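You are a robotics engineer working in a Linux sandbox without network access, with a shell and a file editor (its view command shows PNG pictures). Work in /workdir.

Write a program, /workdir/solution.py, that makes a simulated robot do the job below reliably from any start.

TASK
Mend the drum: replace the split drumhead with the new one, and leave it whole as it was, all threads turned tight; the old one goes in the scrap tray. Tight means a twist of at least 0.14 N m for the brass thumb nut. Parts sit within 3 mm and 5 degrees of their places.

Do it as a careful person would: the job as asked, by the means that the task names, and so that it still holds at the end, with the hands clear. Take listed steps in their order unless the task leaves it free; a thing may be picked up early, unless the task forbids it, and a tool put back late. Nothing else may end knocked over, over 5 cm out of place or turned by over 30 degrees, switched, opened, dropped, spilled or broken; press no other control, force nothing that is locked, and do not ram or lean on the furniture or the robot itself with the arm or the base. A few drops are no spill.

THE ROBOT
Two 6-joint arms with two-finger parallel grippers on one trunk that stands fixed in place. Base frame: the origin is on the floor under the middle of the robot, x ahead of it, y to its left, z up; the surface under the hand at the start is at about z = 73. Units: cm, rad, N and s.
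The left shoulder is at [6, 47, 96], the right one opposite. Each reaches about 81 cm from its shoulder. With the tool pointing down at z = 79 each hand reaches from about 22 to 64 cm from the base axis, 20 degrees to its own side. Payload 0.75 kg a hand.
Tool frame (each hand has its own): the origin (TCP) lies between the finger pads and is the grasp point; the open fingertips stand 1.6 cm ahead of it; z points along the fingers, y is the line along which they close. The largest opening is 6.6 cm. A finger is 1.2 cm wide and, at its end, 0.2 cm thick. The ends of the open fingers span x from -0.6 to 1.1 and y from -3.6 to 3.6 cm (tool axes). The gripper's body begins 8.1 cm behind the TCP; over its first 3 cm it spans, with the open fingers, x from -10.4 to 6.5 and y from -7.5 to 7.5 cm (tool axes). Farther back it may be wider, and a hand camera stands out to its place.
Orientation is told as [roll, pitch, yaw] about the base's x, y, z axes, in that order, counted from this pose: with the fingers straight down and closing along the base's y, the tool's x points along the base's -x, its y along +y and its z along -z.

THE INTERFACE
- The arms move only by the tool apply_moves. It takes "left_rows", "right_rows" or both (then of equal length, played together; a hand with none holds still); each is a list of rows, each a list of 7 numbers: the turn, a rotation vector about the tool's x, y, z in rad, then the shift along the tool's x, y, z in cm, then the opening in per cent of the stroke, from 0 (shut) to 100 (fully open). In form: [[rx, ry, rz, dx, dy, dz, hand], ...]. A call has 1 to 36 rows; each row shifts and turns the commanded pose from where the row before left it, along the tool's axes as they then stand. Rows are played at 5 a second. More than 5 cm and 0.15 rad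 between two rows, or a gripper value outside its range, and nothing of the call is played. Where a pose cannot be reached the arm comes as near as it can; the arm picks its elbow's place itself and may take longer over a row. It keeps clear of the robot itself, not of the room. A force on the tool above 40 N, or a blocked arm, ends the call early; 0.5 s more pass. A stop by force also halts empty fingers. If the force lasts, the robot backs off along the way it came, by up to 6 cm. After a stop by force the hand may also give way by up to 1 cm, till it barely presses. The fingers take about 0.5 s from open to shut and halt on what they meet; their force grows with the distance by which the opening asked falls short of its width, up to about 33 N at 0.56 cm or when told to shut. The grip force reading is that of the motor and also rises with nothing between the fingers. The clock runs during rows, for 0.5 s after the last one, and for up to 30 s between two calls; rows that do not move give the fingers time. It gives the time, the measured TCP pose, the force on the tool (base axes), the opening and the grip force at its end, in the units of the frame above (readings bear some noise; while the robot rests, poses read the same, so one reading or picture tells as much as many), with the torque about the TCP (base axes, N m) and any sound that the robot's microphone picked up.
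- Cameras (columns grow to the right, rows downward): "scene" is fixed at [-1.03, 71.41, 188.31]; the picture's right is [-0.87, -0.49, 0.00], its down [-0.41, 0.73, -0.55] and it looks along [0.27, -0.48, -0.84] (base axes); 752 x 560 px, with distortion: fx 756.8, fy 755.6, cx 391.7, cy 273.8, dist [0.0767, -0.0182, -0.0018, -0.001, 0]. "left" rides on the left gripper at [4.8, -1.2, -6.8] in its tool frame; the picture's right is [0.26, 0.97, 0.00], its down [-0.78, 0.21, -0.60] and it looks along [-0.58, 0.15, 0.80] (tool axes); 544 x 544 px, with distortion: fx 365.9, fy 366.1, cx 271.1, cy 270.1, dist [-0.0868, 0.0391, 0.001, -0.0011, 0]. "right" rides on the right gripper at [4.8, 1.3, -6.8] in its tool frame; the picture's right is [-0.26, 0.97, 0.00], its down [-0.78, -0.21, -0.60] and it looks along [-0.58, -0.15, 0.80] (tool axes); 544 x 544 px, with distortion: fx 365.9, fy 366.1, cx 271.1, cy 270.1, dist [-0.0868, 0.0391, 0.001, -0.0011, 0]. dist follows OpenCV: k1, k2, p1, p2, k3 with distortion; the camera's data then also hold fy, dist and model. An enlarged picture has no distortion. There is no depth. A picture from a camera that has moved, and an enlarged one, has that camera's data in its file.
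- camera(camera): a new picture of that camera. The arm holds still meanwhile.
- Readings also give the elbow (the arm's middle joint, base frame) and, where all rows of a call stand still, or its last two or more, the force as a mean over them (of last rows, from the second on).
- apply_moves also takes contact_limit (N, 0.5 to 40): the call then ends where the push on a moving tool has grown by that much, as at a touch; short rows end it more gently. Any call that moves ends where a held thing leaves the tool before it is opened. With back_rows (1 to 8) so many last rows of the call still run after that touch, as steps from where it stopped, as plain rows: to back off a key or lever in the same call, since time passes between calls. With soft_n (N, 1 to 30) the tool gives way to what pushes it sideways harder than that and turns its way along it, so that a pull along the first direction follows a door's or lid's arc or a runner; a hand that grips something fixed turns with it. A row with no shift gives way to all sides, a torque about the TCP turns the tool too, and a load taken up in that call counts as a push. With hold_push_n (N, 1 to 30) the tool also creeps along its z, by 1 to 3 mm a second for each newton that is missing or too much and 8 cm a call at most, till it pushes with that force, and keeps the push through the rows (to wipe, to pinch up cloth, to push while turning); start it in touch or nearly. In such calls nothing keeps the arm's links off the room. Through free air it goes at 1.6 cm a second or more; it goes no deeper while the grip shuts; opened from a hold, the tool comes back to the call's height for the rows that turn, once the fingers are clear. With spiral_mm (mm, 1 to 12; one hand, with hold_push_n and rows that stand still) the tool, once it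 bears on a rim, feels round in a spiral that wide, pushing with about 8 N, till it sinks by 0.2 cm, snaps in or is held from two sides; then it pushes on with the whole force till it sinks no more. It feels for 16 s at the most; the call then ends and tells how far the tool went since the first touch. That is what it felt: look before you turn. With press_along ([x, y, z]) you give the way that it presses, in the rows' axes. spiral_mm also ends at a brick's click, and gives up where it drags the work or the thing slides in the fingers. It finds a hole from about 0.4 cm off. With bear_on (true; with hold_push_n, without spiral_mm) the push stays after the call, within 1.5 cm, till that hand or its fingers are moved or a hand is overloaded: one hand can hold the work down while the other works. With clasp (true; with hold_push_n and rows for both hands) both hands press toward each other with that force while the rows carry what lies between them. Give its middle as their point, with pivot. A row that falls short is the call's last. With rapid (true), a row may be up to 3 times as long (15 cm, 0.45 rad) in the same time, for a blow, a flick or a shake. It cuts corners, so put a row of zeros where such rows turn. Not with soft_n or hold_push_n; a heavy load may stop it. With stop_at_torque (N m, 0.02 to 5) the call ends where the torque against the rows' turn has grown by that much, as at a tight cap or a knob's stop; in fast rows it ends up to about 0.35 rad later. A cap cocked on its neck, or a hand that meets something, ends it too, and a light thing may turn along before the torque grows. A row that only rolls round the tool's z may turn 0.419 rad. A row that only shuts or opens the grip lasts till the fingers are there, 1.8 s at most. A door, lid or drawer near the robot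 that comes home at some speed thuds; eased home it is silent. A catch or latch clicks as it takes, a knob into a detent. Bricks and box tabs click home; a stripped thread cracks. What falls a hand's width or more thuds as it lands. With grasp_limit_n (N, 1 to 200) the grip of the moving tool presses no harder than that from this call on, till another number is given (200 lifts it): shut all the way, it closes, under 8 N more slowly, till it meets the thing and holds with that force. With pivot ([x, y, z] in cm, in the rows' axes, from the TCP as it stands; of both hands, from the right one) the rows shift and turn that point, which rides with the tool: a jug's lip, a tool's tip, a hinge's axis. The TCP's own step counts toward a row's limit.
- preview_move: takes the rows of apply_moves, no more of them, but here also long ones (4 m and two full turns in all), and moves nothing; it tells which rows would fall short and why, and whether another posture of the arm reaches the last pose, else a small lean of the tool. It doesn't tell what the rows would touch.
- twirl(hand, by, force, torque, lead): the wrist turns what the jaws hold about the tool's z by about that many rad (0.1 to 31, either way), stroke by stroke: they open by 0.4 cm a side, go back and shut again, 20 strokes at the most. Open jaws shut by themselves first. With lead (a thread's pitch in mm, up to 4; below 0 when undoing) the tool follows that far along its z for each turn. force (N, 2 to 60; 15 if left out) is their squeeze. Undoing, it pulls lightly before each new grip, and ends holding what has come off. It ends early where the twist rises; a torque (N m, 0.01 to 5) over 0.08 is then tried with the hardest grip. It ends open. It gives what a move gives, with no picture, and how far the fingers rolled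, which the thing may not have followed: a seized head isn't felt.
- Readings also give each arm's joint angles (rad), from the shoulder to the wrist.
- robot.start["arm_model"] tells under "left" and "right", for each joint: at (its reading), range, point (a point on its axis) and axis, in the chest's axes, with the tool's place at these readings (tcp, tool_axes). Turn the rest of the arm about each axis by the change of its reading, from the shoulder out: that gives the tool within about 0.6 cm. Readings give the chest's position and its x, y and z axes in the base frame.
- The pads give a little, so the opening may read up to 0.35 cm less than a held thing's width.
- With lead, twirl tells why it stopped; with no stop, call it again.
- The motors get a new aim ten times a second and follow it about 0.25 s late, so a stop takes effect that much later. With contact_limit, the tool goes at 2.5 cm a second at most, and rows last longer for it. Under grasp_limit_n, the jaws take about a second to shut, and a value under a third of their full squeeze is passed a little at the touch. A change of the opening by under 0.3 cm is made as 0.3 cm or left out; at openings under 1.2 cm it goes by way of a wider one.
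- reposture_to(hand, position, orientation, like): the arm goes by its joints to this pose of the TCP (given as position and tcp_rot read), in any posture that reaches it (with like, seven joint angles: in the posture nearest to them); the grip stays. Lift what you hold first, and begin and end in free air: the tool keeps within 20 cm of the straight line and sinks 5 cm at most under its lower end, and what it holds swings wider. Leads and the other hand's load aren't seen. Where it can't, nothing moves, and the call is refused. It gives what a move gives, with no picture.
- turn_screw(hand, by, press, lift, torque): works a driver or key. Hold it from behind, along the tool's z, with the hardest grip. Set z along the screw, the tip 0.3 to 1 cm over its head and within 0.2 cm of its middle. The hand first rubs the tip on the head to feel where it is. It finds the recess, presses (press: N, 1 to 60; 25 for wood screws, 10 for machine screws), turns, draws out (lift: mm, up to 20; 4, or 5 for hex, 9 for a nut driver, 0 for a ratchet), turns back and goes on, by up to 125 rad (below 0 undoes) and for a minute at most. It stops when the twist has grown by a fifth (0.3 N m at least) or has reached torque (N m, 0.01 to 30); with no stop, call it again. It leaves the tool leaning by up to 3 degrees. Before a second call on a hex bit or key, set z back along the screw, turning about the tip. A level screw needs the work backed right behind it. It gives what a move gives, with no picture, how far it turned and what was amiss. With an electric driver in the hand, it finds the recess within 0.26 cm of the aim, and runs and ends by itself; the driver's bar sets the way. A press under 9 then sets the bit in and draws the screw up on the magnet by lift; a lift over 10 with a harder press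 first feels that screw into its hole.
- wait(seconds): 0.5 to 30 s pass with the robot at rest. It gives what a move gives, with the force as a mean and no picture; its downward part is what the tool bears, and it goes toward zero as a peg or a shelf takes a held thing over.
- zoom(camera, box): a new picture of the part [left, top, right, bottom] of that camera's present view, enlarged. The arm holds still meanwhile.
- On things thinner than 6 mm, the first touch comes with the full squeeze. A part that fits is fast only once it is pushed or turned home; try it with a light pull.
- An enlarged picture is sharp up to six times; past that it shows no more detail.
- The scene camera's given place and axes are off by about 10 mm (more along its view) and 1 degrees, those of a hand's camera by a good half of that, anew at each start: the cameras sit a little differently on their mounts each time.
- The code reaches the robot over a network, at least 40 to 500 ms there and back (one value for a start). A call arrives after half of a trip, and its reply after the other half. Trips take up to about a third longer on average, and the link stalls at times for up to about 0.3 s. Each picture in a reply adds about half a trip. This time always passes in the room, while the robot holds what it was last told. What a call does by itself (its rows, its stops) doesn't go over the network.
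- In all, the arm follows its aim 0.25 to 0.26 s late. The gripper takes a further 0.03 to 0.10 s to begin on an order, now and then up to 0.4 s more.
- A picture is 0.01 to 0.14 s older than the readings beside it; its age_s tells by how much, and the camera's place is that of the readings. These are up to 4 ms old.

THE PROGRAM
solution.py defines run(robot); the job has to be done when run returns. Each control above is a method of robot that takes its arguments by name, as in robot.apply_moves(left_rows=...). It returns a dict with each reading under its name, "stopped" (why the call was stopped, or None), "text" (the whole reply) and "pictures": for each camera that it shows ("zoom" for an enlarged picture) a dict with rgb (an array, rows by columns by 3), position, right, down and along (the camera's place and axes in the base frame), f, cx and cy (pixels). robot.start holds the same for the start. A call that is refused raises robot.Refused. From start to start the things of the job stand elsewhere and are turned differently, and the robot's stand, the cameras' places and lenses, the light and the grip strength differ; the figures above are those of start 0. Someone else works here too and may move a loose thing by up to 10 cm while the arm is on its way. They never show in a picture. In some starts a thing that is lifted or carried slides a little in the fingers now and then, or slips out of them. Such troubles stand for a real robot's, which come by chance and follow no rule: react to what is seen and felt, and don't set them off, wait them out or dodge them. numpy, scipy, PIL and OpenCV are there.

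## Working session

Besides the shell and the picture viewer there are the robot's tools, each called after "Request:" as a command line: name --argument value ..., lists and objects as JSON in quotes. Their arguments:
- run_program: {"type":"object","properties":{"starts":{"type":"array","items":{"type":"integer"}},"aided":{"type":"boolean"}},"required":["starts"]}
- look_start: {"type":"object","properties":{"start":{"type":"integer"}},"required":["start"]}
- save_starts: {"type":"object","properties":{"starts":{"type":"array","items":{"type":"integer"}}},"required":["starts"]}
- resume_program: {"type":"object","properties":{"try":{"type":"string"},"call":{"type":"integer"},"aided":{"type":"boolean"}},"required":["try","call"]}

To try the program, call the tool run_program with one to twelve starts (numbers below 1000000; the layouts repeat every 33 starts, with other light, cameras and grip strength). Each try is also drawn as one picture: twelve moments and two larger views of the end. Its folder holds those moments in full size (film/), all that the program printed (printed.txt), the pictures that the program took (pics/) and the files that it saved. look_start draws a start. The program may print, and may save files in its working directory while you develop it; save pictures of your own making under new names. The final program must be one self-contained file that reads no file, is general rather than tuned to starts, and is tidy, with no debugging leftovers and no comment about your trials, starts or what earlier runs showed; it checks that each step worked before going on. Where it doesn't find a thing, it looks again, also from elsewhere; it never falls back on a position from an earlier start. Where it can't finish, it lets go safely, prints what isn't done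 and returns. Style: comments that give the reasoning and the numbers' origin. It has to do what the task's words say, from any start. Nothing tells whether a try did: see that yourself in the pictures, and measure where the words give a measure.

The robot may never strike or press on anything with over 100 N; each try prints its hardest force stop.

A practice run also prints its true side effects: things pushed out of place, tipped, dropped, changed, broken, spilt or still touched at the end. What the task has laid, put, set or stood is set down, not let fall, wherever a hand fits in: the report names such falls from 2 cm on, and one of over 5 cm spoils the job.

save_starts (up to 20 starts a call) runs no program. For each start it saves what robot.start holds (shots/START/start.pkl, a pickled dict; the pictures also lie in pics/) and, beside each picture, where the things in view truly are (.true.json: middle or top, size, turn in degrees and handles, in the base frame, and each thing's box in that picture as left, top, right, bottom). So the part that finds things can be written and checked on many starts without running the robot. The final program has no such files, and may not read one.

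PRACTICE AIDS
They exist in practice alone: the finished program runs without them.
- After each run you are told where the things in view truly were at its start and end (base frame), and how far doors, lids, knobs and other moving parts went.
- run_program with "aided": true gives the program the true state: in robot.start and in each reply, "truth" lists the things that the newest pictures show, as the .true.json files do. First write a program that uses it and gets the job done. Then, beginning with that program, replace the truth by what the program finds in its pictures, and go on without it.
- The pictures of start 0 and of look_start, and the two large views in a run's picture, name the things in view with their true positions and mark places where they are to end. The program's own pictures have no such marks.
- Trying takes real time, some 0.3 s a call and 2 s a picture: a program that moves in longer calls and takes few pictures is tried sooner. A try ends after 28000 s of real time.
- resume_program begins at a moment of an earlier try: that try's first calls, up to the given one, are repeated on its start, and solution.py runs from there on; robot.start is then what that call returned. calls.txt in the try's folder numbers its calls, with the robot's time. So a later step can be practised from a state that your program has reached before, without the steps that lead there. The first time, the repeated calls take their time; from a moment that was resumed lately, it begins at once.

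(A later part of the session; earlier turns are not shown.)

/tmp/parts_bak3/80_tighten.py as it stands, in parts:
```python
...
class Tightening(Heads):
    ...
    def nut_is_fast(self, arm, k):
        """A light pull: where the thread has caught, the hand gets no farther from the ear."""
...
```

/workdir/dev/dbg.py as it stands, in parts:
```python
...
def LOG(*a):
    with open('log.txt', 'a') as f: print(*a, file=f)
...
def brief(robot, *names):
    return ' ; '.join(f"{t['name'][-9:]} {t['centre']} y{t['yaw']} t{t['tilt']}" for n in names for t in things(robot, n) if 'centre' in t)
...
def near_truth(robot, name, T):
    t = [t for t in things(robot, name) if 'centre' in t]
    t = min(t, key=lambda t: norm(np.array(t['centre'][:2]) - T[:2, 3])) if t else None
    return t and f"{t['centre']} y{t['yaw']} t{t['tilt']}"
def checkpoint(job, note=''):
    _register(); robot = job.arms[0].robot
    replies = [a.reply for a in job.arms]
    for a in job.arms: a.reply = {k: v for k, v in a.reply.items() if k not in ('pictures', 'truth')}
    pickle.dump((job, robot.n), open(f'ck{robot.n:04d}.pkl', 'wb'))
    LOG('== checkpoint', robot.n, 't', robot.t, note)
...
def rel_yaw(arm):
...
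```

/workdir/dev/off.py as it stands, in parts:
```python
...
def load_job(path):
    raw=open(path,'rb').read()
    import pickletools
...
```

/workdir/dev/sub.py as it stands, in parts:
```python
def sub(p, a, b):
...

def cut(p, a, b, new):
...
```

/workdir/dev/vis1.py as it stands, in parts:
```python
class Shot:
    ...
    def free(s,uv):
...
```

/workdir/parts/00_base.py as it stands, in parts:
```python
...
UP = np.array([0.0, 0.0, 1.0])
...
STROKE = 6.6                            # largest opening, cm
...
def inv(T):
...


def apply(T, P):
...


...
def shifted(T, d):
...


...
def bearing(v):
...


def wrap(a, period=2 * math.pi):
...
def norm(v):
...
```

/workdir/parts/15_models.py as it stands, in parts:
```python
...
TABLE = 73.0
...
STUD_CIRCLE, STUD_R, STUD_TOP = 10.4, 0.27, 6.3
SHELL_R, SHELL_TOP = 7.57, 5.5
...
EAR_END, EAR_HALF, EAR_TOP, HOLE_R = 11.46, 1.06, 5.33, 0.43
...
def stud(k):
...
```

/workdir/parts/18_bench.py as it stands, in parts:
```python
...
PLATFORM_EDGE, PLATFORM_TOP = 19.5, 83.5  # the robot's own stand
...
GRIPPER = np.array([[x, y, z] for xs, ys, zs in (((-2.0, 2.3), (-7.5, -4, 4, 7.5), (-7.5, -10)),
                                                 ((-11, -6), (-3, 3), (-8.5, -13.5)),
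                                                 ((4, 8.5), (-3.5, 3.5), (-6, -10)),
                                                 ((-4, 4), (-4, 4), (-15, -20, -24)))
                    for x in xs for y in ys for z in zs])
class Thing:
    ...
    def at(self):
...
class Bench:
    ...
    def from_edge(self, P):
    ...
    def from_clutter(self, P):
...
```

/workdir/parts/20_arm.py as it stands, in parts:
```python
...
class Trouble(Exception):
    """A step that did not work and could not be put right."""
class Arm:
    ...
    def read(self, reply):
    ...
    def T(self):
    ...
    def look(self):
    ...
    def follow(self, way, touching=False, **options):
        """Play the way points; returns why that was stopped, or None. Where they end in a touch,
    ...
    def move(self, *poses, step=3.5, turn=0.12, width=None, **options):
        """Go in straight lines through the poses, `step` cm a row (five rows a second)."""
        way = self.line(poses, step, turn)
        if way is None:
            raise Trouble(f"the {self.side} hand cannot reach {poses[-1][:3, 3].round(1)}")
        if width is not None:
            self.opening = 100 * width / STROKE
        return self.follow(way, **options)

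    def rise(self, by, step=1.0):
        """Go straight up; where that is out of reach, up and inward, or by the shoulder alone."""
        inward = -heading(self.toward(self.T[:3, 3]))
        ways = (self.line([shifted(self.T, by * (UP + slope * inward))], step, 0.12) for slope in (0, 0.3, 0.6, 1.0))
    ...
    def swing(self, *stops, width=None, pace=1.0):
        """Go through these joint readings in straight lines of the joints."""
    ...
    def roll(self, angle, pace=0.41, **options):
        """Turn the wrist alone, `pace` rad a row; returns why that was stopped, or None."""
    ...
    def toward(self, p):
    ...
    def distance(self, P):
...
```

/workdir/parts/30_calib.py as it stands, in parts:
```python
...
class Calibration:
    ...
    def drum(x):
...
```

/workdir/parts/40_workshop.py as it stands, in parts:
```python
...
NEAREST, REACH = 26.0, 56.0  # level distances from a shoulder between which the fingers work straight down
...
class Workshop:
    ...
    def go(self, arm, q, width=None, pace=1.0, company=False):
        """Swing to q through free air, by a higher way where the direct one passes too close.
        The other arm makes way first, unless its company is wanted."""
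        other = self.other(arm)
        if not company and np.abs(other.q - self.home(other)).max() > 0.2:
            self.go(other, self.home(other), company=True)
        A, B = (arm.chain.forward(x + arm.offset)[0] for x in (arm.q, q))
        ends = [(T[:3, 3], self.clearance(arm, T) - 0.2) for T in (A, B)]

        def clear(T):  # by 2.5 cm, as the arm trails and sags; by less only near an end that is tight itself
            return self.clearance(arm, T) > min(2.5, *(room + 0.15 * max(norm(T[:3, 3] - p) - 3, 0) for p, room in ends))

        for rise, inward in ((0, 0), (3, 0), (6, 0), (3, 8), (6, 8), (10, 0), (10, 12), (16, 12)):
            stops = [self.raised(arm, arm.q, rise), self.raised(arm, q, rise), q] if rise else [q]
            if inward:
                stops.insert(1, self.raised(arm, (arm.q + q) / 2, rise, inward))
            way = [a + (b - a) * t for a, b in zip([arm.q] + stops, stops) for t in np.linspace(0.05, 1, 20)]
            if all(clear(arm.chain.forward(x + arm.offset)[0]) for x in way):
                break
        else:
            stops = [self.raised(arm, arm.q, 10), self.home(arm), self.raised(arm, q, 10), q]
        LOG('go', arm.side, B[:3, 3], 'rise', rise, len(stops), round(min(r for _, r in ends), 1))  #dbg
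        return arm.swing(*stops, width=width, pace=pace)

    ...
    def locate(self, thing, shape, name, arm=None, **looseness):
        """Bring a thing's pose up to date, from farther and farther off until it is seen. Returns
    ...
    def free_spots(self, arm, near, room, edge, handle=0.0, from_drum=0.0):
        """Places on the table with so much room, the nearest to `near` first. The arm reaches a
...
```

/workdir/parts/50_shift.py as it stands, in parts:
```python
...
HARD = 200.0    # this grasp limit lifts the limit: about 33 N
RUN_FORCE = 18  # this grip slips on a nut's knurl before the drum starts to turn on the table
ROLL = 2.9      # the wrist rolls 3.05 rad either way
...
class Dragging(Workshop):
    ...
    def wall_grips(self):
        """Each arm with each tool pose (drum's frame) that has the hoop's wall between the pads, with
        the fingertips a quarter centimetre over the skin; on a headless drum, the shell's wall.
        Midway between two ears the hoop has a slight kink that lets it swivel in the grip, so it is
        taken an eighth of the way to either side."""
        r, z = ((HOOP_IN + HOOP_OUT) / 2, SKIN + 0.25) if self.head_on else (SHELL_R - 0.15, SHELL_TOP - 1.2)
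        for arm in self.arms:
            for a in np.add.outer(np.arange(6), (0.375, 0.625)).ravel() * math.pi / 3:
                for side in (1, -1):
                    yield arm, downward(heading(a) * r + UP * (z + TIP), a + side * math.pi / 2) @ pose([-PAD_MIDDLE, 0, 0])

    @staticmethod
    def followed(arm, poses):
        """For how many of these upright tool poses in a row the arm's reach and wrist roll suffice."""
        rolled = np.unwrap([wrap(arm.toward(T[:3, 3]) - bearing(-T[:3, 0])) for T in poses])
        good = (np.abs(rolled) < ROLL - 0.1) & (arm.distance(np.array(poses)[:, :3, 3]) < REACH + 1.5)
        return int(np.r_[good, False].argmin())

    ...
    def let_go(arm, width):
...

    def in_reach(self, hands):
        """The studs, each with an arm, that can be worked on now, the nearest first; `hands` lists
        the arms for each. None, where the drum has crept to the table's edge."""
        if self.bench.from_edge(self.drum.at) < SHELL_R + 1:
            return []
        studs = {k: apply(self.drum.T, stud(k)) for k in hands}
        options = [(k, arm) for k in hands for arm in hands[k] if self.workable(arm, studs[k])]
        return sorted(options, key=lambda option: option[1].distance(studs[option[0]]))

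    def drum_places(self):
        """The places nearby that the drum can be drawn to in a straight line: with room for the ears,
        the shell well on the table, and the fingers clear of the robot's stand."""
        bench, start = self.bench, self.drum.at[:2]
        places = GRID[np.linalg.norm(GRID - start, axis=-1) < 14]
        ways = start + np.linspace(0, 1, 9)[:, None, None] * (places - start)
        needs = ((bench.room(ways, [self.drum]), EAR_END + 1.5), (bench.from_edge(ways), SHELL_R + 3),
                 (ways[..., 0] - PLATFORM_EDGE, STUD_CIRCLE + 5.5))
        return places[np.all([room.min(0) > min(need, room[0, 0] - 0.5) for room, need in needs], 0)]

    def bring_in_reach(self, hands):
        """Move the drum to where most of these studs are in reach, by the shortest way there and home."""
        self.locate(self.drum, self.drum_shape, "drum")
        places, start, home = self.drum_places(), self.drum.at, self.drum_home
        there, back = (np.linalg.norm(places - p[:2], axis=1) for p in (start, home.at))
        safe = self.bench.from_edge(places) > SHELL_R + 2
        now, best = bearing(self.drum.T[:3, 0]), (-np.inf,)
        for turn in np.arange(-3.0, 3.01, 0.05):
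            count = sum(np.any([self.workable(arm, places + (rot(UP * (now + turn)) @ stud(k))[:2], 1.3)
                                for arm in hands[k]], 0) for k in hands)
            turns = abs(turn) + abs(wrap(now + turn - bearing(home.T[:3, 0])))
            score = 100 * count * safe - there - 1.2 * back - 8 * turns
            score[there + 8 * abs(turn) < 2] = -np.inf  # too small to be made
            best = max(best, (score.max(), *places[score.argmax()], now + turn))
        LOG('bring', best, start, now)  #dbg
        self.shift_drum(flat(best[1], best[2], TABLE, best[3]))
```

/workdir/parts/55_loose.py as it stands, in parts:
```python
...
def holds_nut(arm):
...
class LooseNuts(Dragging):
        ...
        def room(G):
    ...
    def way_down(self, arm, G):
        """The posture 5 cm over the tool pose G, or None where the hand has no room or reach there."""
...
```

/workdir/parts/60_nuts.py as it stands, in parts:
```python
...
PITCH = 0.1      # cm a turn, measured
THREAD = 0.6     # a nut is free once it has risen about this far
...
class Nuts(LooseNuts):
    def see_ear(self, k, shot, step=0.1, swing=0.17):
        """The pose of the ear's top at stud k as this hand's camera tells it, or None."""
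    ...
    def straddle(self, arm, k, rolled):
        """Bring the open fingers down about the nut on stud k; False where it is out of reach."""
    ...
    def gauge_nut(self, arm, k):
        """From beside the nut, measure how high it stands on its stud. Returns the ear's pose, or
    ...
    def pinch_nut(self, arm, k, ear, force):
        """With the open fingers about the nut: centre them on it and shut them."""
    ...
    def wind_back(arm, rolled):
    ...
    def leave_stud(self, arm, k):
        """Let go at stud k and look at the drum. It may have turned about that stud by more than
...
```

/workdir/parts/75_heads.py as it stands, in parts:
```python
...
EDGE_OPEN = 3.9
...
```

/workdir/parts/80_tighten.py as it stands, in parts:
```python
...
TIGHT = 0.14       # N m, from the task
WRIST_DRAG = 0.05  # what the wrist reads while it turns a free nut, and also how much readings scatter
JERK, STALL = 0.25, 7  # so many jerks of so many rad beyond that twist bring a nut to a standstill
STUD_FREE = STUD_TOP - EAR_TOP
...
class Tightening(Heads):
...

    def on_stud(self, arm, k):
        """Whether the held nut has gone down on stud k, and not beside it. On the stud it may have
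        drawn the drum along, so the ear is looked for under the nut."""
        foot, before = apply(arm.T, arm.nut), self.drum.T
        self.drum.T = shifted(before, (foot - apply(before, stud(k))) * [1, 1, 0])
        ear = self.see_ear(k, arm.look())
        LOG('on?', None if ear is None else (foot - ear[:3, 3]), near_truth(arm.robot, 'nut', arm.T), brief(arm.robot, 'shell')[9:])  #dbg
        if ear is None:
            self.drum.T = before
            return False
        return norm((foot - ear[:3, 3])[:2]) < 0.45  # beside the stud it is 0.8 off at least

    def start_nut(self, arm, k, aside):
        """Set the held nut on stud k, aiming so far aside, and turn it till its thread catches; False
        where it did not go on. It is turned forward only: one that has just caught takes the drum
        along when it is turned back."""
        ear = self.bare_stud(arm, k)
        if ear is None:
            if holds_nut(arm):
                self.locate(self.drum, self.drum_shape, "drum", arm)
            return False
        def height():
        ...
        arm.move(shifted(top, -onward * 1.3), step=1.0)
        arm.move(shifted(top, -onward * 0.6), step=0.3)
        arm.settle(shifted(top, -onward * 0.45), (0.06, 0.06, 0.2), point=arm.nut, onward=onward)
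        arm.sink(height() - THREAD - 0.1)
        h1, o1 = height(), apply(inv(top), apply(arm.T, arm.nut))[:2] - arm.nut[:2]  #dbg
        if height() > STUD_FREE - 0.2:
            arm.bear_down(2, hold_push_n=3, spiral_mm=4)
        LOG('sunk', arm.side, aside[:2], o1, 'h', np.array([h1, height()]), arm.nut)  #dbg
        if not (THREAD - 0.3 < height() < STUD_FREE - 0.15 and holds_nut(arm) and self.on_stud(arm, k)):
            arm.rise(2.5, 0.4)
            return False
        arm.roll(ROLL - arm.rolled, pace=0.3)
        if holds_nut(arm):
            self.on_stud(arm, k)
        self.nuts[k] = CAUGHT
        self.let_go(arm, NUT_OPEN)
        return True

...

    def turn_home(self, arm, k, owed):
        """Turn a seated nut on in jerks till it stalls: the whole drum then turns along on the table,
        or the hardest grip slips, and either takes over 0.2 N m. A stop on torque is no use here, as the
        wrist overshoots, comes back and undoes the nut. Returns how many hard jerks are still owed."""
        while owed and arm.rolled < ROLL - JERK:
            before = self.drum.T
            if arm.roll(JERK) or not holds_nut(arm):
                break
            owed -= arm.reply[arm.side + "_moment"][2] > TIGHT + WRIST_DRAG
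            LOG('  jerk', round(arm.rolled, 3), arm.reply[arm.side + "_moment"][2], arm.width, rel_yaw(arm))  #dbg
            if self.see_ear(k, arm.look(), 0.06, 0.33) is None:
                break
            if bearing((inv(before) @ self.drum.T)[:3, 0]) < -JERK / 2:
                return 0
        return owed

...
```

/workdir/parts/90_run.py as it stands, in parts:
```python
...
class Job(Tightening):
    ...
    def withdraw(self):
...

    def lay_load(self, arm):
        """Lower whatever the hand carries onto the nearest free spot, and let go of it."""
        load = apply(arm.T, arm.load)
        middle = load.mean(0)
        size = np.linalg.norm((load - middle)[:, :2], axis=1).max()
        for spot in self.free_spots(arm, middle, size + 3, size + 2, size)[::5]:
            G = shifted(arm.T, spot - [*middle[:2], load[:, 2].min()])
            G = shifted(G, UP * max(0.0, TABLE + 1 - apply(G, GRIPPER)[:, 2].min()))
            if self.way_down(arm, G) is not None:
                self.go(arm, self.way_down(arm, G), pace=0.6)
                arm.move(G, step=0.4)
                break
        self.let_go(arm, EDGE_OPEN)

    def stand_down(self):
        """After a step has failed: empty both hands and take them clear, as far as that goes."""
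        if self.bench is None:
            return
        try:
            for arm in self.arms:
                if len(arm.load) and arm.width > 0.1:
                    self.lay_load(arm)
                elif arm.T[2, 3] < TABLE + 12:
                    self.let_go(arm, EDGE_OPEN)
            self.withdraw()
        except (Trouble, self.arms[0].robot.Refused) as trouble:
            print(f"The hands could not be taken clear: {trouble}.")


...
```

```bash
cd /workdir; sed -n 1,60p parts/15_models.py; cat dev/off.py
```

```text
# ---------------------------------------------------------------- the parts' shapes
# Sizes in cm, measured on close pictures; heights count from the table under the shell.

TABLE = 73.0
ORIGIN, NOTHING = np.zeros(3), np.zeros((0, 3))
STUD_CIRCLE, STUD_R, STUD_TOP = 10.4, 0.27, 6.3
SHELL_R, SHELL_TOP = 7.57, 5.5
RING_R, RING_FOOT, RING_TOP = 8.37, 4.3, 5.0              # a head, seated on the shell
SKIN_R, SKIN = 7.8, 5.7
HOOP_IN, HOOP_OUT, HOOP_TOP = 7.9, 8.37, 6.86
EAR_END, EAR_HALF, EAR_TOP, HOLE_R = 11.46, 1.06, 5.33, 0.43
NUT_R, FACE_R, NECK_R, BORE_R = 1.09, 1.0, 0.61, 0.32
NECK_H, KNURL_TOP, NUT_H = 1.3, 2.25, 2.4
TRAY_HALF, TRAY_TOP, TRAY_FLOOR = 11.0, 2.8, 0.4
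REST_R, REST_TOP = 5.0, 5.0                               # the block under the new head
TIP, PAD_MIDDLE = 1.6, 0.37                               # the fingertips along the tool's z and x


def stud(k):
    return heading(k * math.pi / 3) * STUD_CIRCLE


def finger_edges(width, side, back):
    """Far inner and near outer edge of a finger, `back` cm behind its tip (tool frame)."""
    return (np.array([-0.117 - 0.357 * back, side * (width / 2 + 0.097 * back), TIP - back]),
            np.array([0.859 + 0.202 * back, side * (width / 2 + 0.18 + 0.426 * back), TIP - back]))


def open_fingers(eye):
    o = Outline(eye)
    for side in (1, -1):
        outward = np.array([0.0, side, 0.0])
        o.line(finger_edges(STROKE, side, 0.1)[0], finger_edges(STROKE, side, 4.5)[0], 24, -outward, DARK)
        o.line(finger_edges(STROKE, side, 0.15)[1], finger_edges(STROKE, side, 2.2)[1], 20, outward, DARK)
        y = side * (STROKE / 2 + 0.014)
        o.line(np.array([0.0, y, TIP]), np.array([0.7, y, TIP]), 8, -outward, DARK)
    return o


def finger_hulls(width):
    """Convex pieces that together cover both fingers (tool frame)."""
    for side in (1, -1):
        blade = []
        for back in range(9):
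            far, near = finger_edges(width, side, back)
            blade += [far, near, [near[0], side * width / 2, near[2]], [far[0], near[1], far[2]]]
        yield np.array(blade)
        yield np.array([[x, side * (width / 2 + y), z] for x in (-2.0, 1.45)
                        for y in (1.2, 3, 5, 8) for z in (-0.6, -2.5, -4.5, -6)])


def add_nut(o, c, z):
    """A thumb nut standing on its neck at height z."""
    o.tubes += [(c, -1, NUT_R, z + NECK_H, z + KNURL_TOP), (c, -1, NECK_R, z, z + NECK_H)]
    if o.detail == 1:
        o.circle(c, BORE_R, z + NUT_H, 12, DARK)
        o.circle(c, NUT_R, z + (KNURL_TOP + NUT_H) / 2, 24, BRASS, facing=-1)
    else:  # from close by, glints and mirrored things change the colours
import sys, pickle, types
src=open('/workdir/solution.py').read()
src=src[:src.index("CK = ")] if "CK = " in src else src
import glob
def load_job(path):
    raw=open(path,'rb').read()
    import pickletools
    name=[a for o,a,_ in pickletools.genops(raw) if isinstance(a,str)][0]
    m=types.ModuleType(name); sys.modules[name]=m; exec(src, m.__dict__); m.LOG=lambda *a: None
    return m, pickle.loads(raw)[0]
```

```bash
cd /workdir; rm -rf /tmp/parts_bak8; cp -r parts /tmp/parts_bak8; python3 - <<'E'
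import re,glob,numpy as np
for f in sorted(glob.glob('runs/06[34]_start*/log.txt')):
    r=[float(m[1]) for m in re.finditer(r'jerk \S+ (\S+) ',open(f).read())]
    if r: print(f[5:16],len(r),np.percentile(r,[25,50,75,90]).round(2))
E
cat > /tmp/lee.py <<'E'
exec(open('/workdir/dev/off.py').read())
import re
for d in sorted(glob.glob('runs/06[34]_start*')):
    log=open(d+'/log.txt').read()
    out=[]
    for name in ('STEP look over','STEP put the hoop back'):
        mm=re.search(r'== checkpoint (\d+) t [\d.]+ %s'%name,log)
        if not mm: continue
        m,job=load_job(d+'/ck%04d.pkl'%int(mm[1]))
        h=job.drum_home.at
        out.append((round(float(job.bench.room(h,[job.drum])-m.EAR_END),1), round(float(job.bench.from_clutter(h)-m.EAR_END),1), round(float(job.bench.from_edge(h)-m.SHELL_R),1), round(float(job.bench.room(job.drum.at,[job.drum])-m.EAR_END),1)))
    print(d[5:],h[:2].round(1),out)
E
python3 /tmp/lee.py
```

```text
063_start57 39 [0.17 0.2  0.23 0.3 ]
063_start58 34 [0.16 0.2  0.26 0.3 ]
063_start59 36 [0.14 0.18 0.27 0.32]
063_start60 36 [0.16 0.2  0.24 0.28]
063_start61 27 [0.18 0.22 0.29 0.33]
063_start62 33 [0.15 0.19 0.24 0.3 ]
063_start64 36 [0.14 0.21 0.24 0.26]
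063_start65 27 [0.16 0.25 0.29 0.32]
063_start66 41 [0.14 0.2  0.28 0.3 ]
063_start67 36 [0.17 0.22 0.27 0.3 ]
063_start68 28 [0.17 0.21 0.27 0.29]
064_start63 79 [0.18 0.24 0.28 0.31]
064_start69 75 [0.18 0.24 0.29 0.33]
064_start70 62 [0.18 0.24 0.28 0.32]
064_start71 71 [0.16 0.22 0.29 0.33]
064_start72 81 [0.17 0.22 0.27 0.31]
064_start73 49 [0.19 0.24 0.27 0.31]
064_start74 74 [0.17 0.23 0.29 0.33]
064_start75 93 [0.17 0.22 0.28 0.34]
064_start76 80 [0.19 0.24 0.29 0.33]
064_start77 76 [0.19 0.23 0.29 0.32]
064_start79 69 [0.14 0.23 0.3  0.34]
063_start57 [50.1  7.6] [(2.7, 12.1, 15.0, 2.7), (2.8, 12.1, 15.0, 8.0)]
063_start58 [38.3 -3.1] [(11.3, 11.9, 7.7, 11.3), (11.9, 11.9, 7.7, 12.5)]
063_start59 [ 51.3 -12.8] [(7.3, 15.6, 11.7, 7.3), (7.3, 15.6, 11.7, 6.3)]
063_start60 [39.6 -8. ] [(8.2, 10.5, 11.0, 8.2), (8.2, 10.5, 11.0, 6.3)]
063_start61 [47.6 -7. ] [(6.0, 8.0, 14.1, 6.0), (6.2, 8.0, 14.1, 3.6)]
063_start62 [40.6 -6. ] [(4.6, 11.0, 10.5, 4.6), (7.5, 11.0, 10.5, 8.0)]
063_start63 [ 51.4 -10.4] [(7.1, 10.7, 16.3, 7.1)]
063_start64 [43.6 -3.9] [(8.5, 11.0, 13.6, 8.5), (8.6, 11.0, 13.6, 10.6)]
063_start65 [46.5 -1.9] [(9.2, 12.9, 12.4, 9.2), (10.4, 12.9, 12.4, 8.6)]
063_start66 [43.9 -3.5] [(6.5, 6.5, 15.3, 6.5), (6.5, 6.5, 15.3, 7.5)]
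063_start67 [40.9 -4.1] [(3.8, 13.5, 6.8, 3.8), (3.8, 13.5, 6.8, 7.3)]
063_start68 [ 46.1 -15.2] [(10.1, 10.1, 17.0, 10.1), (10.1, 10.1, 17.0, 2.6)]
064_start63 [ 51.4 -10.5] [(7.0, 10.7, 16.3, 7.0), (7.1, 10.7, 16.3, 8.2)]
064_start69 [44.2 -7.9] [(6.1, 10.6, 14.6, 6.1), (9.0, 10.6, 14.6, 5.7)]
064_start70 [36.  -9.9] [(9.9, 21.4, 2.4, 9.9), (13.1, 21.4, 2.4, 9.1)]
064_start71 [43.5 -0.5] [(5.7, 9.2, 13.9, 5.7), (6.0, 9.2, 13.9, 5.1)]
064_start72 [40.  -9.3] [(9.5, 10.0, 10.4, 9.5), (10.0, 10.0, 10.4, 7.0)]
064_start73 [42.1 -7. ] [(10.0, 15.0, 13.0, 10.0), (13.3, 15.0, 13.0, 5.6)]
064_start74 [ 39.1 -16.3] [(9.8, 11.7, 10.1, 9.8), (11.7, 11.7, 10.1, 7.8)]
064_start75 [40.6 -2.7] [(8.2, 12.5, 12.0, 8.2), (8.1, 12.5, 12.0, 11.7)]
064_start76 [ 44.3 -16.6] [(3.7, 14.0, 13.3, 3.7), (4.6, 14.0, 13.3, 1.6)]
064_start77 [47.8 -3.7] [(8.3, 12.5, 13.2, 8.3), (11.6, 12.5, 13.2, 11.6)]
064_start78 [42.  -2.5] [(9.7, 13.0, 8.4, 9.7), (8.7, 13.0, 8.4, 7.8)]
064_start79 [ 47.3 -11.7] [(7.0, 9.7, 17.2, 7.0), (9.7, 9.7, 17.2, 4.6)]
```

```bash
cd /workdir; python3 - <<'E'
exec(open('/workdir/dev/sub.py').read())
# 1. swings that meet something
sub('20_arm.py','''        if width is not None:
            self.opening = 100 * width / STROKE
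        return self.follow(way)

    def settle''','''        if width is not None:
            self.opening = 100 * width / STROKE
        stopped = self.follow(way)
        if stopped and "left the tool" not in stopped:
            raise Trouble(f"the {self.side} hand met something on its way")

    def settle''')
sub('40_workshop.py',"        return arm.swing(*stops, width=width, pace=pace)","        arm.swing(*stops, width=width, pace=pace)")
# 2, 3. leeway
sub('50_shift.py','''        """For how many of these upright tool poses in a row the arm's reach and wrist roll suffice."""
        rolled = np.unwrap([wrap(arm.toward(T[:3, 3]) - bearing(-T[:3, 0])) for T in poses])
        good = (np.abs(rolled) < ROLL - 0.1) & (arm.distance(np.array(poses)[:, :3, 3]) < REACH + 1.5)
''','''        """For how many of these upright tool poses in a row the arm's reach and wrist roll suffice,
        with the hand clear of the robot's stand."""
        P = np.array(poses)[:, :3, 3]
        rolled = np.unwrap([wrap(arm.toward(T[:3, 3]) - bearing(-T[:3, 0])) for T in poses])
        good = (np.abs(rolled) < ROLL - 0.1) & (arm.distance(P) < REACH + 1.5) & (P[:, 0] > PLATFORM_EDGE + 4)
''')
sub('50_shift.py','''    def in_reach(self, hands):
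        """The studs, each with an arm, that can be worked on now, the nearest first; `hands` lists
        the arms for each. None, where the drum has crept to the table's edge."""
        if self.bench.from_edge(self.drum.at) < SHELL_R + 1:
            return []
''','''    def leeway(self, P):
        """How far the drum can go from these places before an ear meets something or the shell nears
        the table's edge. It creeps by a centimetre or two with each nut that is turned."""
        return np.minimum(self.bench.room(P, [self.drum]) - EAR_END, self.bench.from_edge(P) - SHELL_R - 1)

    def in_reach(self, hands):
        """The studs, each with an arm, that can be worked on now, the nearest first; `hands` lists
        the arms for each. There are none where the drum has no leeway left."""
        if self.leeway(self.drum.at) < 1.2:
            return []
''')
sub('50_shift.py','''        """The places nearby that the drum can be drawn to in a straight line: with room for the ears,
        the shell well on the table, and the fingers clear of the robot's stand."""
        bench, start = self.bench, self.drum.at[:2]
''','''        """The places nearby that the drum can be drawn to in a straight line, with leeway all along
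        and the fingers clear of the robot's stand."""
        start = self.drum.at[:2]
''')
sub('50_shift.py','''        needs = ((bench.room(ways, [self.drum]), EAR_END + 1.5), (bench.from_edge(ways), SHELL_R + 3),
                 (ways[..., 0] - PLATFORM_EDGE, STUD_CIRCLE + 5.5))
''','''        needs = ((self.leeway(ways), 1.5), (ways[..., 0] - PLATFORM_EDGE, STUD_CIRCLE + 5.5))
''')
sub('50_shift.py',"        safe = self.bench.from_edge(places) > SHELL_R + 2\n","        leeway = self.leeway(places)\n")
sub('50_shift.py',"            score = 100 * count * safe - there - 1.2 * back - 8 * turns\n","            score = 100 * count * (leeway > min(3, leeway.max() - 0.5)) - there - 1.2 * back - 8 * turns\n")
# start_nut
cut('80_tighten.py','    def on_stud(self','    def start_nut(self','''    def on_stud(self, arm, k):
        """Whether the held nut has gone down on stud k, and not beside it; None where that is not to
        be seen. On the stud it may have drawn the drum along, so the ear is looked for under the nut."""
        foot, before = apply(arm.T, arm.nut), self.drum.T
        self.drum.T = shifted(before, (foot - apply(before, stud(k))) * [1, 1, 0])
        ear = self.see_ear(k, arm.look())
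        LOG('on?', None if ear is None else (foot - ear[:3, 3]), near_truth(arm.robot, 'nut', arm.T), brief(arm.robot, 'shell')[9:])  #dbg
        if ear is None:
            self.drum.T = before
            return None
        return norm((foot - ear[:3, 3])[:2]) < 0.45  # beside the stud it is 0.8 off at least

''')
sub('80_tighten.py','''        if not (THREAD - 0.3 < height() < STUD_FREE - 0.15 and holds_nut(arm) and self.on_stud(arm, k)):
            arm.rise(2.5, 0.4)
            return False
''','''        sunk = height() < STUD_FREE - 0.15 and holds_nut(arm)
        # A nut that has sunk may have caught already, so it is lifted only if a light pull shows it free.
        if not (sunk and (self.on_stud(arm, k) or self.nut_is_fast(arm, k) is not False) and holds_nut(arm)):
            arm.rise(2.5, 0.4)
            return False
''')
cut('80_tighten.py','    def turn_home(self',None,'''    def turn_home(self, arm, k, jerks):
        """Turn a seated nut on in jerks till it stalls: the whole drum then turns along on the table,
        or the hardest grip slips, and either takes over 0.2 N m. A stop on torque is no use here, as the
        wrist overshoots, comes back and undoes the nut. Notes for each jerk whether it went hard."""
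        seen = self.see_ear(k, arm.look(), 0.06, 0.33) is not None  # the pinch itself may turn the drum
        while sum(jerks) < STALL and arm.rolled < ROLL - JERK:
            before = self.drum.T
            if arm.roll(JERK) or not holds_nut(arm):
                return
            jerks.append(arm.reply[arm.side + "_moment"][2] > TIGHT + WRIST_DRAG)
            LOG('  jerk', round(arm.rolled, 3), arm.reply[arm.side + "_moment"][2], arm.width, rel_yaw(arm))  #dbg
            if self.see_ear(k, arm.look(), 0.06, 0.33) is None:
                return
            if seen and bearing((inv(before) @ self.drum.T)[:3, 0]) < -JERK / 2:
                jerks[-1:] = [True] * STALL
            seen = True

    def tighten(self, arm, k, jerks, seated):
        """Turn a nut to its seat with the light grip, then home with the hard one."""
        if not self.straddle(arm, k, -ROLL):
            return
        for _ in range(5):
            ear = self.gauge_nut(arm, k)
            if ear is None or not self.pinch_nut(arm, k, ear, HARD if seated else RUN_FORCE):
                break
            if seated:
                LOG('seat', True, 0, 0, arm.width, rel_yaw(arm))  #dbg
                self.turn_home(arm, k, jerks)
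                break
            before = arm.rolled
            seated = bool(arm.roll(ROLL - before, pace=0.3, stop_at_torque=0.07))
            LOG('seat', seated, round(self.nuts[k], 3), round(arm.rolled - before, 2), arm.width, rel_yaw(arm))  #dbg
            self.nuts[k] -= PITCH * (arm.rolled - before) / (2 * math.pi)
            self.wind_back(arm, -ROLL)
        self.leave_stud(arm, k)
        LOG('along', sum(jerks))  #dbg

    def tighten_round(self, seated):
        """Turn each nut home; returns whether any of them was slack."""
        self.locate(self.drum, self.drum_shape, "drum")
        jerks = {k: [] for k in range(6)}
        for _ in range(26):
            hands = {k: self.arms for k in jerks if sum(jerks[k]) < STALL}
            if not hands:
                return not all(any(hard[:2]) for hard in jerks.values())
            if not self.in_reach(hands):
                self.bring_in_reach(hands)
                continue
            k, arm = self.in_reach(hands)[-1]
            LOG('#### tighten', k, arm.side, arm.robot.t)  #dbg
            self.tighten(arm, k, jerks[k], seated or len(jerks[k]) > 0)
        raise Trouble("a nut does not get tight")

    def tighten_nuts(self):
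        """Each nut draws the hoop down a little and eases its neighbours, less so in each round. So
        they are gone round three times, and more while one of them is still found slack."""
        for done in range(6):
            LOG('#### round', done)  #dbg
            slack = self.tighten_round(seated=done > 0)
            checkpoint(self, f'round slack {slack}')  #dbg
            if done >= 2 and not slack:
                return
        self.amiss.append("a nut kept easing, and may not be tight")
''')
sub('90_run.py','''        try:
            for arm in self.arms:
                if len(arm.load) and arm.width > 0.1:
                    self.lay_load(arm)
                elif arm.T[2, 3] < TABLE + 12:
                    self.let_go(arm, EDGE_OPEN)
            self.withdraw()
        except (Trouble, self.arms[0].robot.Refused) as trouble:
            print(f"The hands could not be taken clear: {trouble}.")
''','''        for step in (self.lay_loads, self.open_hands, self.withdraw):
            try:
                step()
            except (Trouble, self.arms[0].robot.Refused) as trouble:
                print(f"While standing down: {trouble}.")
''')
cut('90_run.py','    def lay_load(self','    def stand_down','''    def lay_loads(self):
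        """Lower whatever a hand carries onto the nearest free spot."""
        for arm in (arm for arm in self.arms if len(arm.load) and arm.width > 0.1):
            load = apply(arm.T, arm.load)
            middle = load.mean(0)
            size = np.linalg.norm((load - middle)[:, :2], axis=1).max()
            for spot in self.free_spots(arm, middle, size + 3, size + 2, size)[::5]:
                G = shifted(arm.T, spot - [*middle[:2], load[:, 2].min()])
                G = shifted(G, UP * max(0.0, TABLE + 1 - apply(G, GRIPPER)[:, 2].min()))
                if self.way_down(arm, G) is not None:
                    self.go(arm, self.way_down(arm, G), pace=0.6)
                    arm.move(G, step=0.4)
                    break

    def open_hands(self):
        for arm in self.arms:
            if len(arm.load) or arm.T[2, 3] < TABLE + 12:
                self.let_go(arm, EDGE_OPEN)

''')
E
grep -n "\.swing(\|self.go(" parts/*.py | grep -v "^\S*\s*self.go(\|^\S*\s*arm.swing(" ; grep -v '#dbg$' parts/70_hoop.py
```

```text
# ---------------------------------------------------------------- the hoop

HOOP_CORNERS = np.array([heading(a) * EAR_END + UP * RING_TOP for a in np.arange(12) * math.pi / 6])
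STUD_RISE = STUD_TOP - RING_TOP  # how high the hoop stands where its ears rest on the studs
SEATED = 0.15                    # caught on the head's edge it stands twice this high; a look errs by half


class Hoops(Nuts):

    def __init__(self, robot):
        super().__init__(robot)
        self.hoop = None  # where it lies while it is neither seated on the drum nor in a hand

    def hoop_grips(self, T):
        """The arms and wall grips that reach a hoop at T, the handiest first: near the arm's own
        shoulder, and so that the hand stands off to its own side and leaves the view to the other."""
        def cost(option):
            arm, G = option[0], T @ option[1]
            return (arm.distance(G[:3, 3]) - 0.6 * arm.sign * (G[1, 3] - T[1, 3])
                    + abs(wrap(arm.toward(G[:3, 3]) - bearing(-G[:3, 0]))))
        return sorted((o for o in self.wall_grips() if self.followed(o[0], [T @ o[1]])), key=cost)

    def hoop_place(self, arm, grip):
        """A free place on the table where this grip can lay the hoop, or None."""
        G = self.drum.T @ grip
        for spot in self.free_spots(arm, heading(arm.sign * 0.9) * 75, EAR_END + 2, HOOP_OUT + 3, HOOP_IN)[::5]:
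            turn = arm.toward(spot) - arm.toward(self.drum.at)
            T = flat(spot[0], spot[1], TABLE - RING_TOP, bearing(self.drum.T[:3, 0]) + turn)
            if self.followed(arm, [T @ grip]) and self.bench.clearance(apply(T @ grip, GRIPPER)) > 2:
                return T
        return None

    def leave_hoop(self, arm, T):
        """Let go of the hoop, or note that it has slipped out, at about the pose T."""
        z = TABLE + STUD_RISE / 2 if self.drum.gap(T[:3, 3]) < 0 else TABLE - RING_TOP
        self.hoop = Thing(levelled(T, z), EAR_END, z + HOOP_TOP - TABLE)
        self.bench.things.append(self.hoop)
        self.let_go(arm, WALL_OPEN)

    def take_hoop(self):
        """Lift the hoop, off the drum or the table, by a grip that reaches both. Returns the arm and
        its tool's pose in the hoop's frame."""
        for _ in range(5):
            if self.hoop_on:
                self.locate(self.drum, self.drum_shape, "drum")
                thing, shape, looseness = self.drum, self.drum_shape, {}
            else:  # one that has slipped may lie askew on the studs
                thing, shape, looseness = self.hoop, HOOP, dict(tilt=0.04, rise=0.5)
                T = self.locate(thing, shape, "hoop", tilt=0.06, rise=1.0)[0]
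                thing.T = levelled(T, T[2, 3])
            on_drum = self.drum.gap(thing.at) < 0
            arm, grip = next(((arm, grip) for arm, grip in self.hoop_grips(self.drum.T)
                              if self.followed(arm, [thing.T @ grip])
                              and (not on_drum or self.hoop_place(arm, grip) is not None)), (None, None))
            if arm is None:
                raise Trouble("there is no way for a hand to carry the hoop")
            if not self.grip_wall(arm, thing, shape, grip, **looseness):
                continue
            if not self.hoop_on:
                self.bench.things.remove(thing)
            grip, self.hoop_on, self.drum.top = inv(thing.T) @ arm.T, False, STUD_TOP
            stopped = arm.rise(2.5, 0.4) or arm.rise(3)
            if holds_wall(arm) and not stopped:
                arm.load = apply(inv(grip), HOOP_CORNERS)
                return arm, grip
            if holds_wall(arm):
                arm.move(thing.T @ grip, step=0.4)
            self.leave_hoop(arm, thing.T)
        raise Trouble("the hoop could not be lifted")

    def lay_hoop(self, arm, grip):
        """Lay the held hoop on the table; False where it slipped out over the drum."""
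        place = self.hoop_place(arm, grip)
        if place is None:
            raise Trouble("there is no room on the table for the hoop")
        G = place @ downward(grip[:3, 3], bearing(-grip[:3, 0]))
        self.go(arm, arm.posture(shifted(G, UP * 5)), pace=0.7)
        if holds_wall(arm):
            arm.move(shifted(G, UP * 0.8), step=1.2)
            arm.move(shifted(G, -UP * 0.2), step=0.25)
        self.leave_hoop(arm, arm.T @ inv(grip))
        return self.drum.gap(self.hoop.at) > EAR_END

    def park_hoop(self):
        if not any(self.lay_hoop(*self.take_hoop()) for _ in range(3)):
            raise Trouble("the hoop could not be laid aside")

    def see_hoop(self, arm, grip, drum):
        """The free hand's view of the held hoop over the drum: the tool's pose in the hoop's frame
        and the drum's pose, each None where it is not to be seen."""
        shot = self.watched(arm)
        hoop = match_turned(shot, HOOP, arm.T @ inv(grip), grip[:3, 3], 0.25, tilt=0.03, rise=0.4)
        fit = fit_edges([shot], self.drum_shape, drum, [1, 1, 0.02, 0.002, 0.002, 0.1], (6, 4), cover=(HOOP, hoop.T))
        return (inv(hoop.T) @ arm.T if hoop.share > CLEAR else None,
                levelled(fit.T, drum[2, 3]) if fit.share > 0.6 else None)

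    def lower_hoop(self, arm, grip, drum):
        """Lower the ears onto the studs; returns where the hoop's foot has come to, from its seat.
        The holes clear the studs by under 2 mm, and the arm errs most along its reach, so the hoop
        is swept to and fro that way while it sinks. It is not pressed: it could wedge on the head."""
        G = drum @ grip
        reach, middle = heading(arm.toward(G[:3, 3])), apply(inv(grip), UP * RING_TOP)
        arm.move(shifted(G, UP * (STUD_RISE + 0.4)), step=0.3)
        arm.settle(shifted(G, UP * (STUD_RISE + 0.3)), (0.12, 0.12, 0.25), 0.005, tries=4, point=middle)
        sweep = [reach * a + UP * z for a, z in ((-0.3, 1.35), (0.3, 1.1), (-0.3, 0.9), (0.3, 0.75), (0, 0.7))]
        circle = [heading(a) * 0.3 + UP * 0.7 for a in np.arange(1, 9) * math.pi / 4] + [UP * 0.7]
        for way in (sweep, circle):
            arm.move(*[shifted(G, d) for d in way], step=0.15, touching=True)
            off = apply(arm.T, middle) - apply(G, middle)
            if off[2] < STUD_RISE - 0.3:
                break
        return off

    def set_hoop(self, arm, grip):
        """Let the held hoop down over the studs. Where that fails it is laid aside again, for a
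        fresh look at the drum and a fresh grip."""
        self.watch(arm, [shifted(self.drum.T @ grip, UP * z) for z in (0, 7)])
        drum = self.drum_in(self.watched(arm))
        if drum is not None:
            self.go(arm, arm.posture(shifted(drum @ grip, UP * 6)), pace=0.7, company=True)
        aside = ORIGIN  # resting on the studs, the soft arm slides off its aim; the next try allows for that
        for _ in range(4):
            if drum is None or not holds_wall(arm):
                break
            arm.move(shifted(drum @ grip, UP * (STUD_RISE + 1.2)), step=0.6)
            seen, drum = self.see_hoop(arm, grip, drum)
            if seen is None or drum is None:
                break
            grip, off = seen, self.lower_hoop(arm, seen, shifted(drum, -aside))
            aside = 0.7 * off * [1, 1, 0]
            if off[2] < STUD_RISE - 0.3 and holds_wall(arm):
                self.let_go(arm, WALL_OPEN)
                self.hoop_on, self.drum.T, self.drum.top = True, levelled(drum, TABLE), EAR_TOP + NUT_H + THREAD
                return True
            arm.rise(1.5, 0.4)
        if holds_wall(arm):
            arm.rise(3)
            self.lay_hoop(arm, grip)
        else:
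            self.leave_hoop(arm, arm.T @ inv(grip))
        return False

    def put_hoop_on(self):
        for _ in range(4):
            if self.drum.gap(self.hoop.at) > 0:
                self.locate(self.drum, self.drum_shape, "drum")
            if self.set_hoop(*self.take_hoop()):
                return
        raise Trouble("the hoop does not go over the studs")

    def hoop_seat(self):
        """How far the hoop's highest side stands over its seat, and the way toward that side."""
        T, shot = self.locate(self.drum, self.drum_shape, "drum", tilt=0.03)
        T = fit_edges([shot], HOOP, T, [1, 1, 1, 0.05, 0.05, 0.1], (8, 4, 3)).T
        return T[2, 3] - TABLE + HOOP_IN * lean_of(T), -unit(T[:3, 2] * [1, 1, 0])

    def nudge_hoop(self, way):
        """Push the hoop that way with one open finger, till the drum slides along a little."""
        for arm, grip in self.hoop_grips(self.drum.T):
            G = shifted(self.drum.T @ grip, UP * 0.3)
            across, q = G[:3, 1] @ way, arm.posture(shifted(G, UP * 4))
            if abs(across) > 0.9 and q is not None:
                self.go(arm, q, WALL_OPEN)
                arm.move(G, step=1.0)
                arm.move(shifted(G, np.sign(across) * G[:3, 1] * 1.8), G, step=0.3)
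                arm.move(shifted(G, UP * 4), step=1.5)
                return

    def press_hoop(self, way, height, force):
        """Press on the hoop's wall with the shut fingers, as near its high side as a hand reaches."""
        for aside in sorted(np.arange(-1.5, 1.51, 0.15), key=abs):
            out = heading(bearing(way) + aside)
            p = self.drum.at + out * (HOOP_IN + HOOP_OUT) / 2 + UP * (HOOP_TOP + height + TIP)
            arm = min(self.arms, key=lambda a: a.distance(p))
            for turn in (0, math.pi):
                G = downward(p, bearing(out) + turn) @ pose([-PAD_MIDDLE, 0, 0])
                q = arm.through([shifted(G, UP * 3), G]) if arm.distance(p) < REACH + 1.5 else None
                if q is not None:
                    self.go(arm, q, 0.0)
                    arm.move(shifted(G, UP * 0.6), step=0.8)
                    arm.settle(shifted(G, UP * 0.4), (0.2, 0.2, 0.3), tries=3)
                    arm.bear_down(12, hold_push_n=force)
                    arm.rise(4)
                    return

    def ease_hoop(self):
        """The hoop is a close fit on the head and may catch on its edge. A push toward the high side
        mostly frees it; one that merely binds goes down when pressed. Returns whether it is seated."""
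        before = np.inf
        for force in (0, 0, 20, 30, 30, 30):
            height, way = self.hoop_seat()
            if height < SEATED or height > before - 0.04:
                return height < SEATED
            if force:
                before = height
                self.press_hoop(way, height, force)
            else:
                self.nudge_hoop(way)
        return self.hoop_seat()[0] < SEATED

    def drum_in(self, shot):
        """The drum's pose as this picture tells it, or None where it has been moved."""
        fit = match([shot], self.drum_shape, self.drum.T)
        return levelled(fit.T, fit.T[2, 3]) if fit.share > GLIMPSED + 0.05 else None
```

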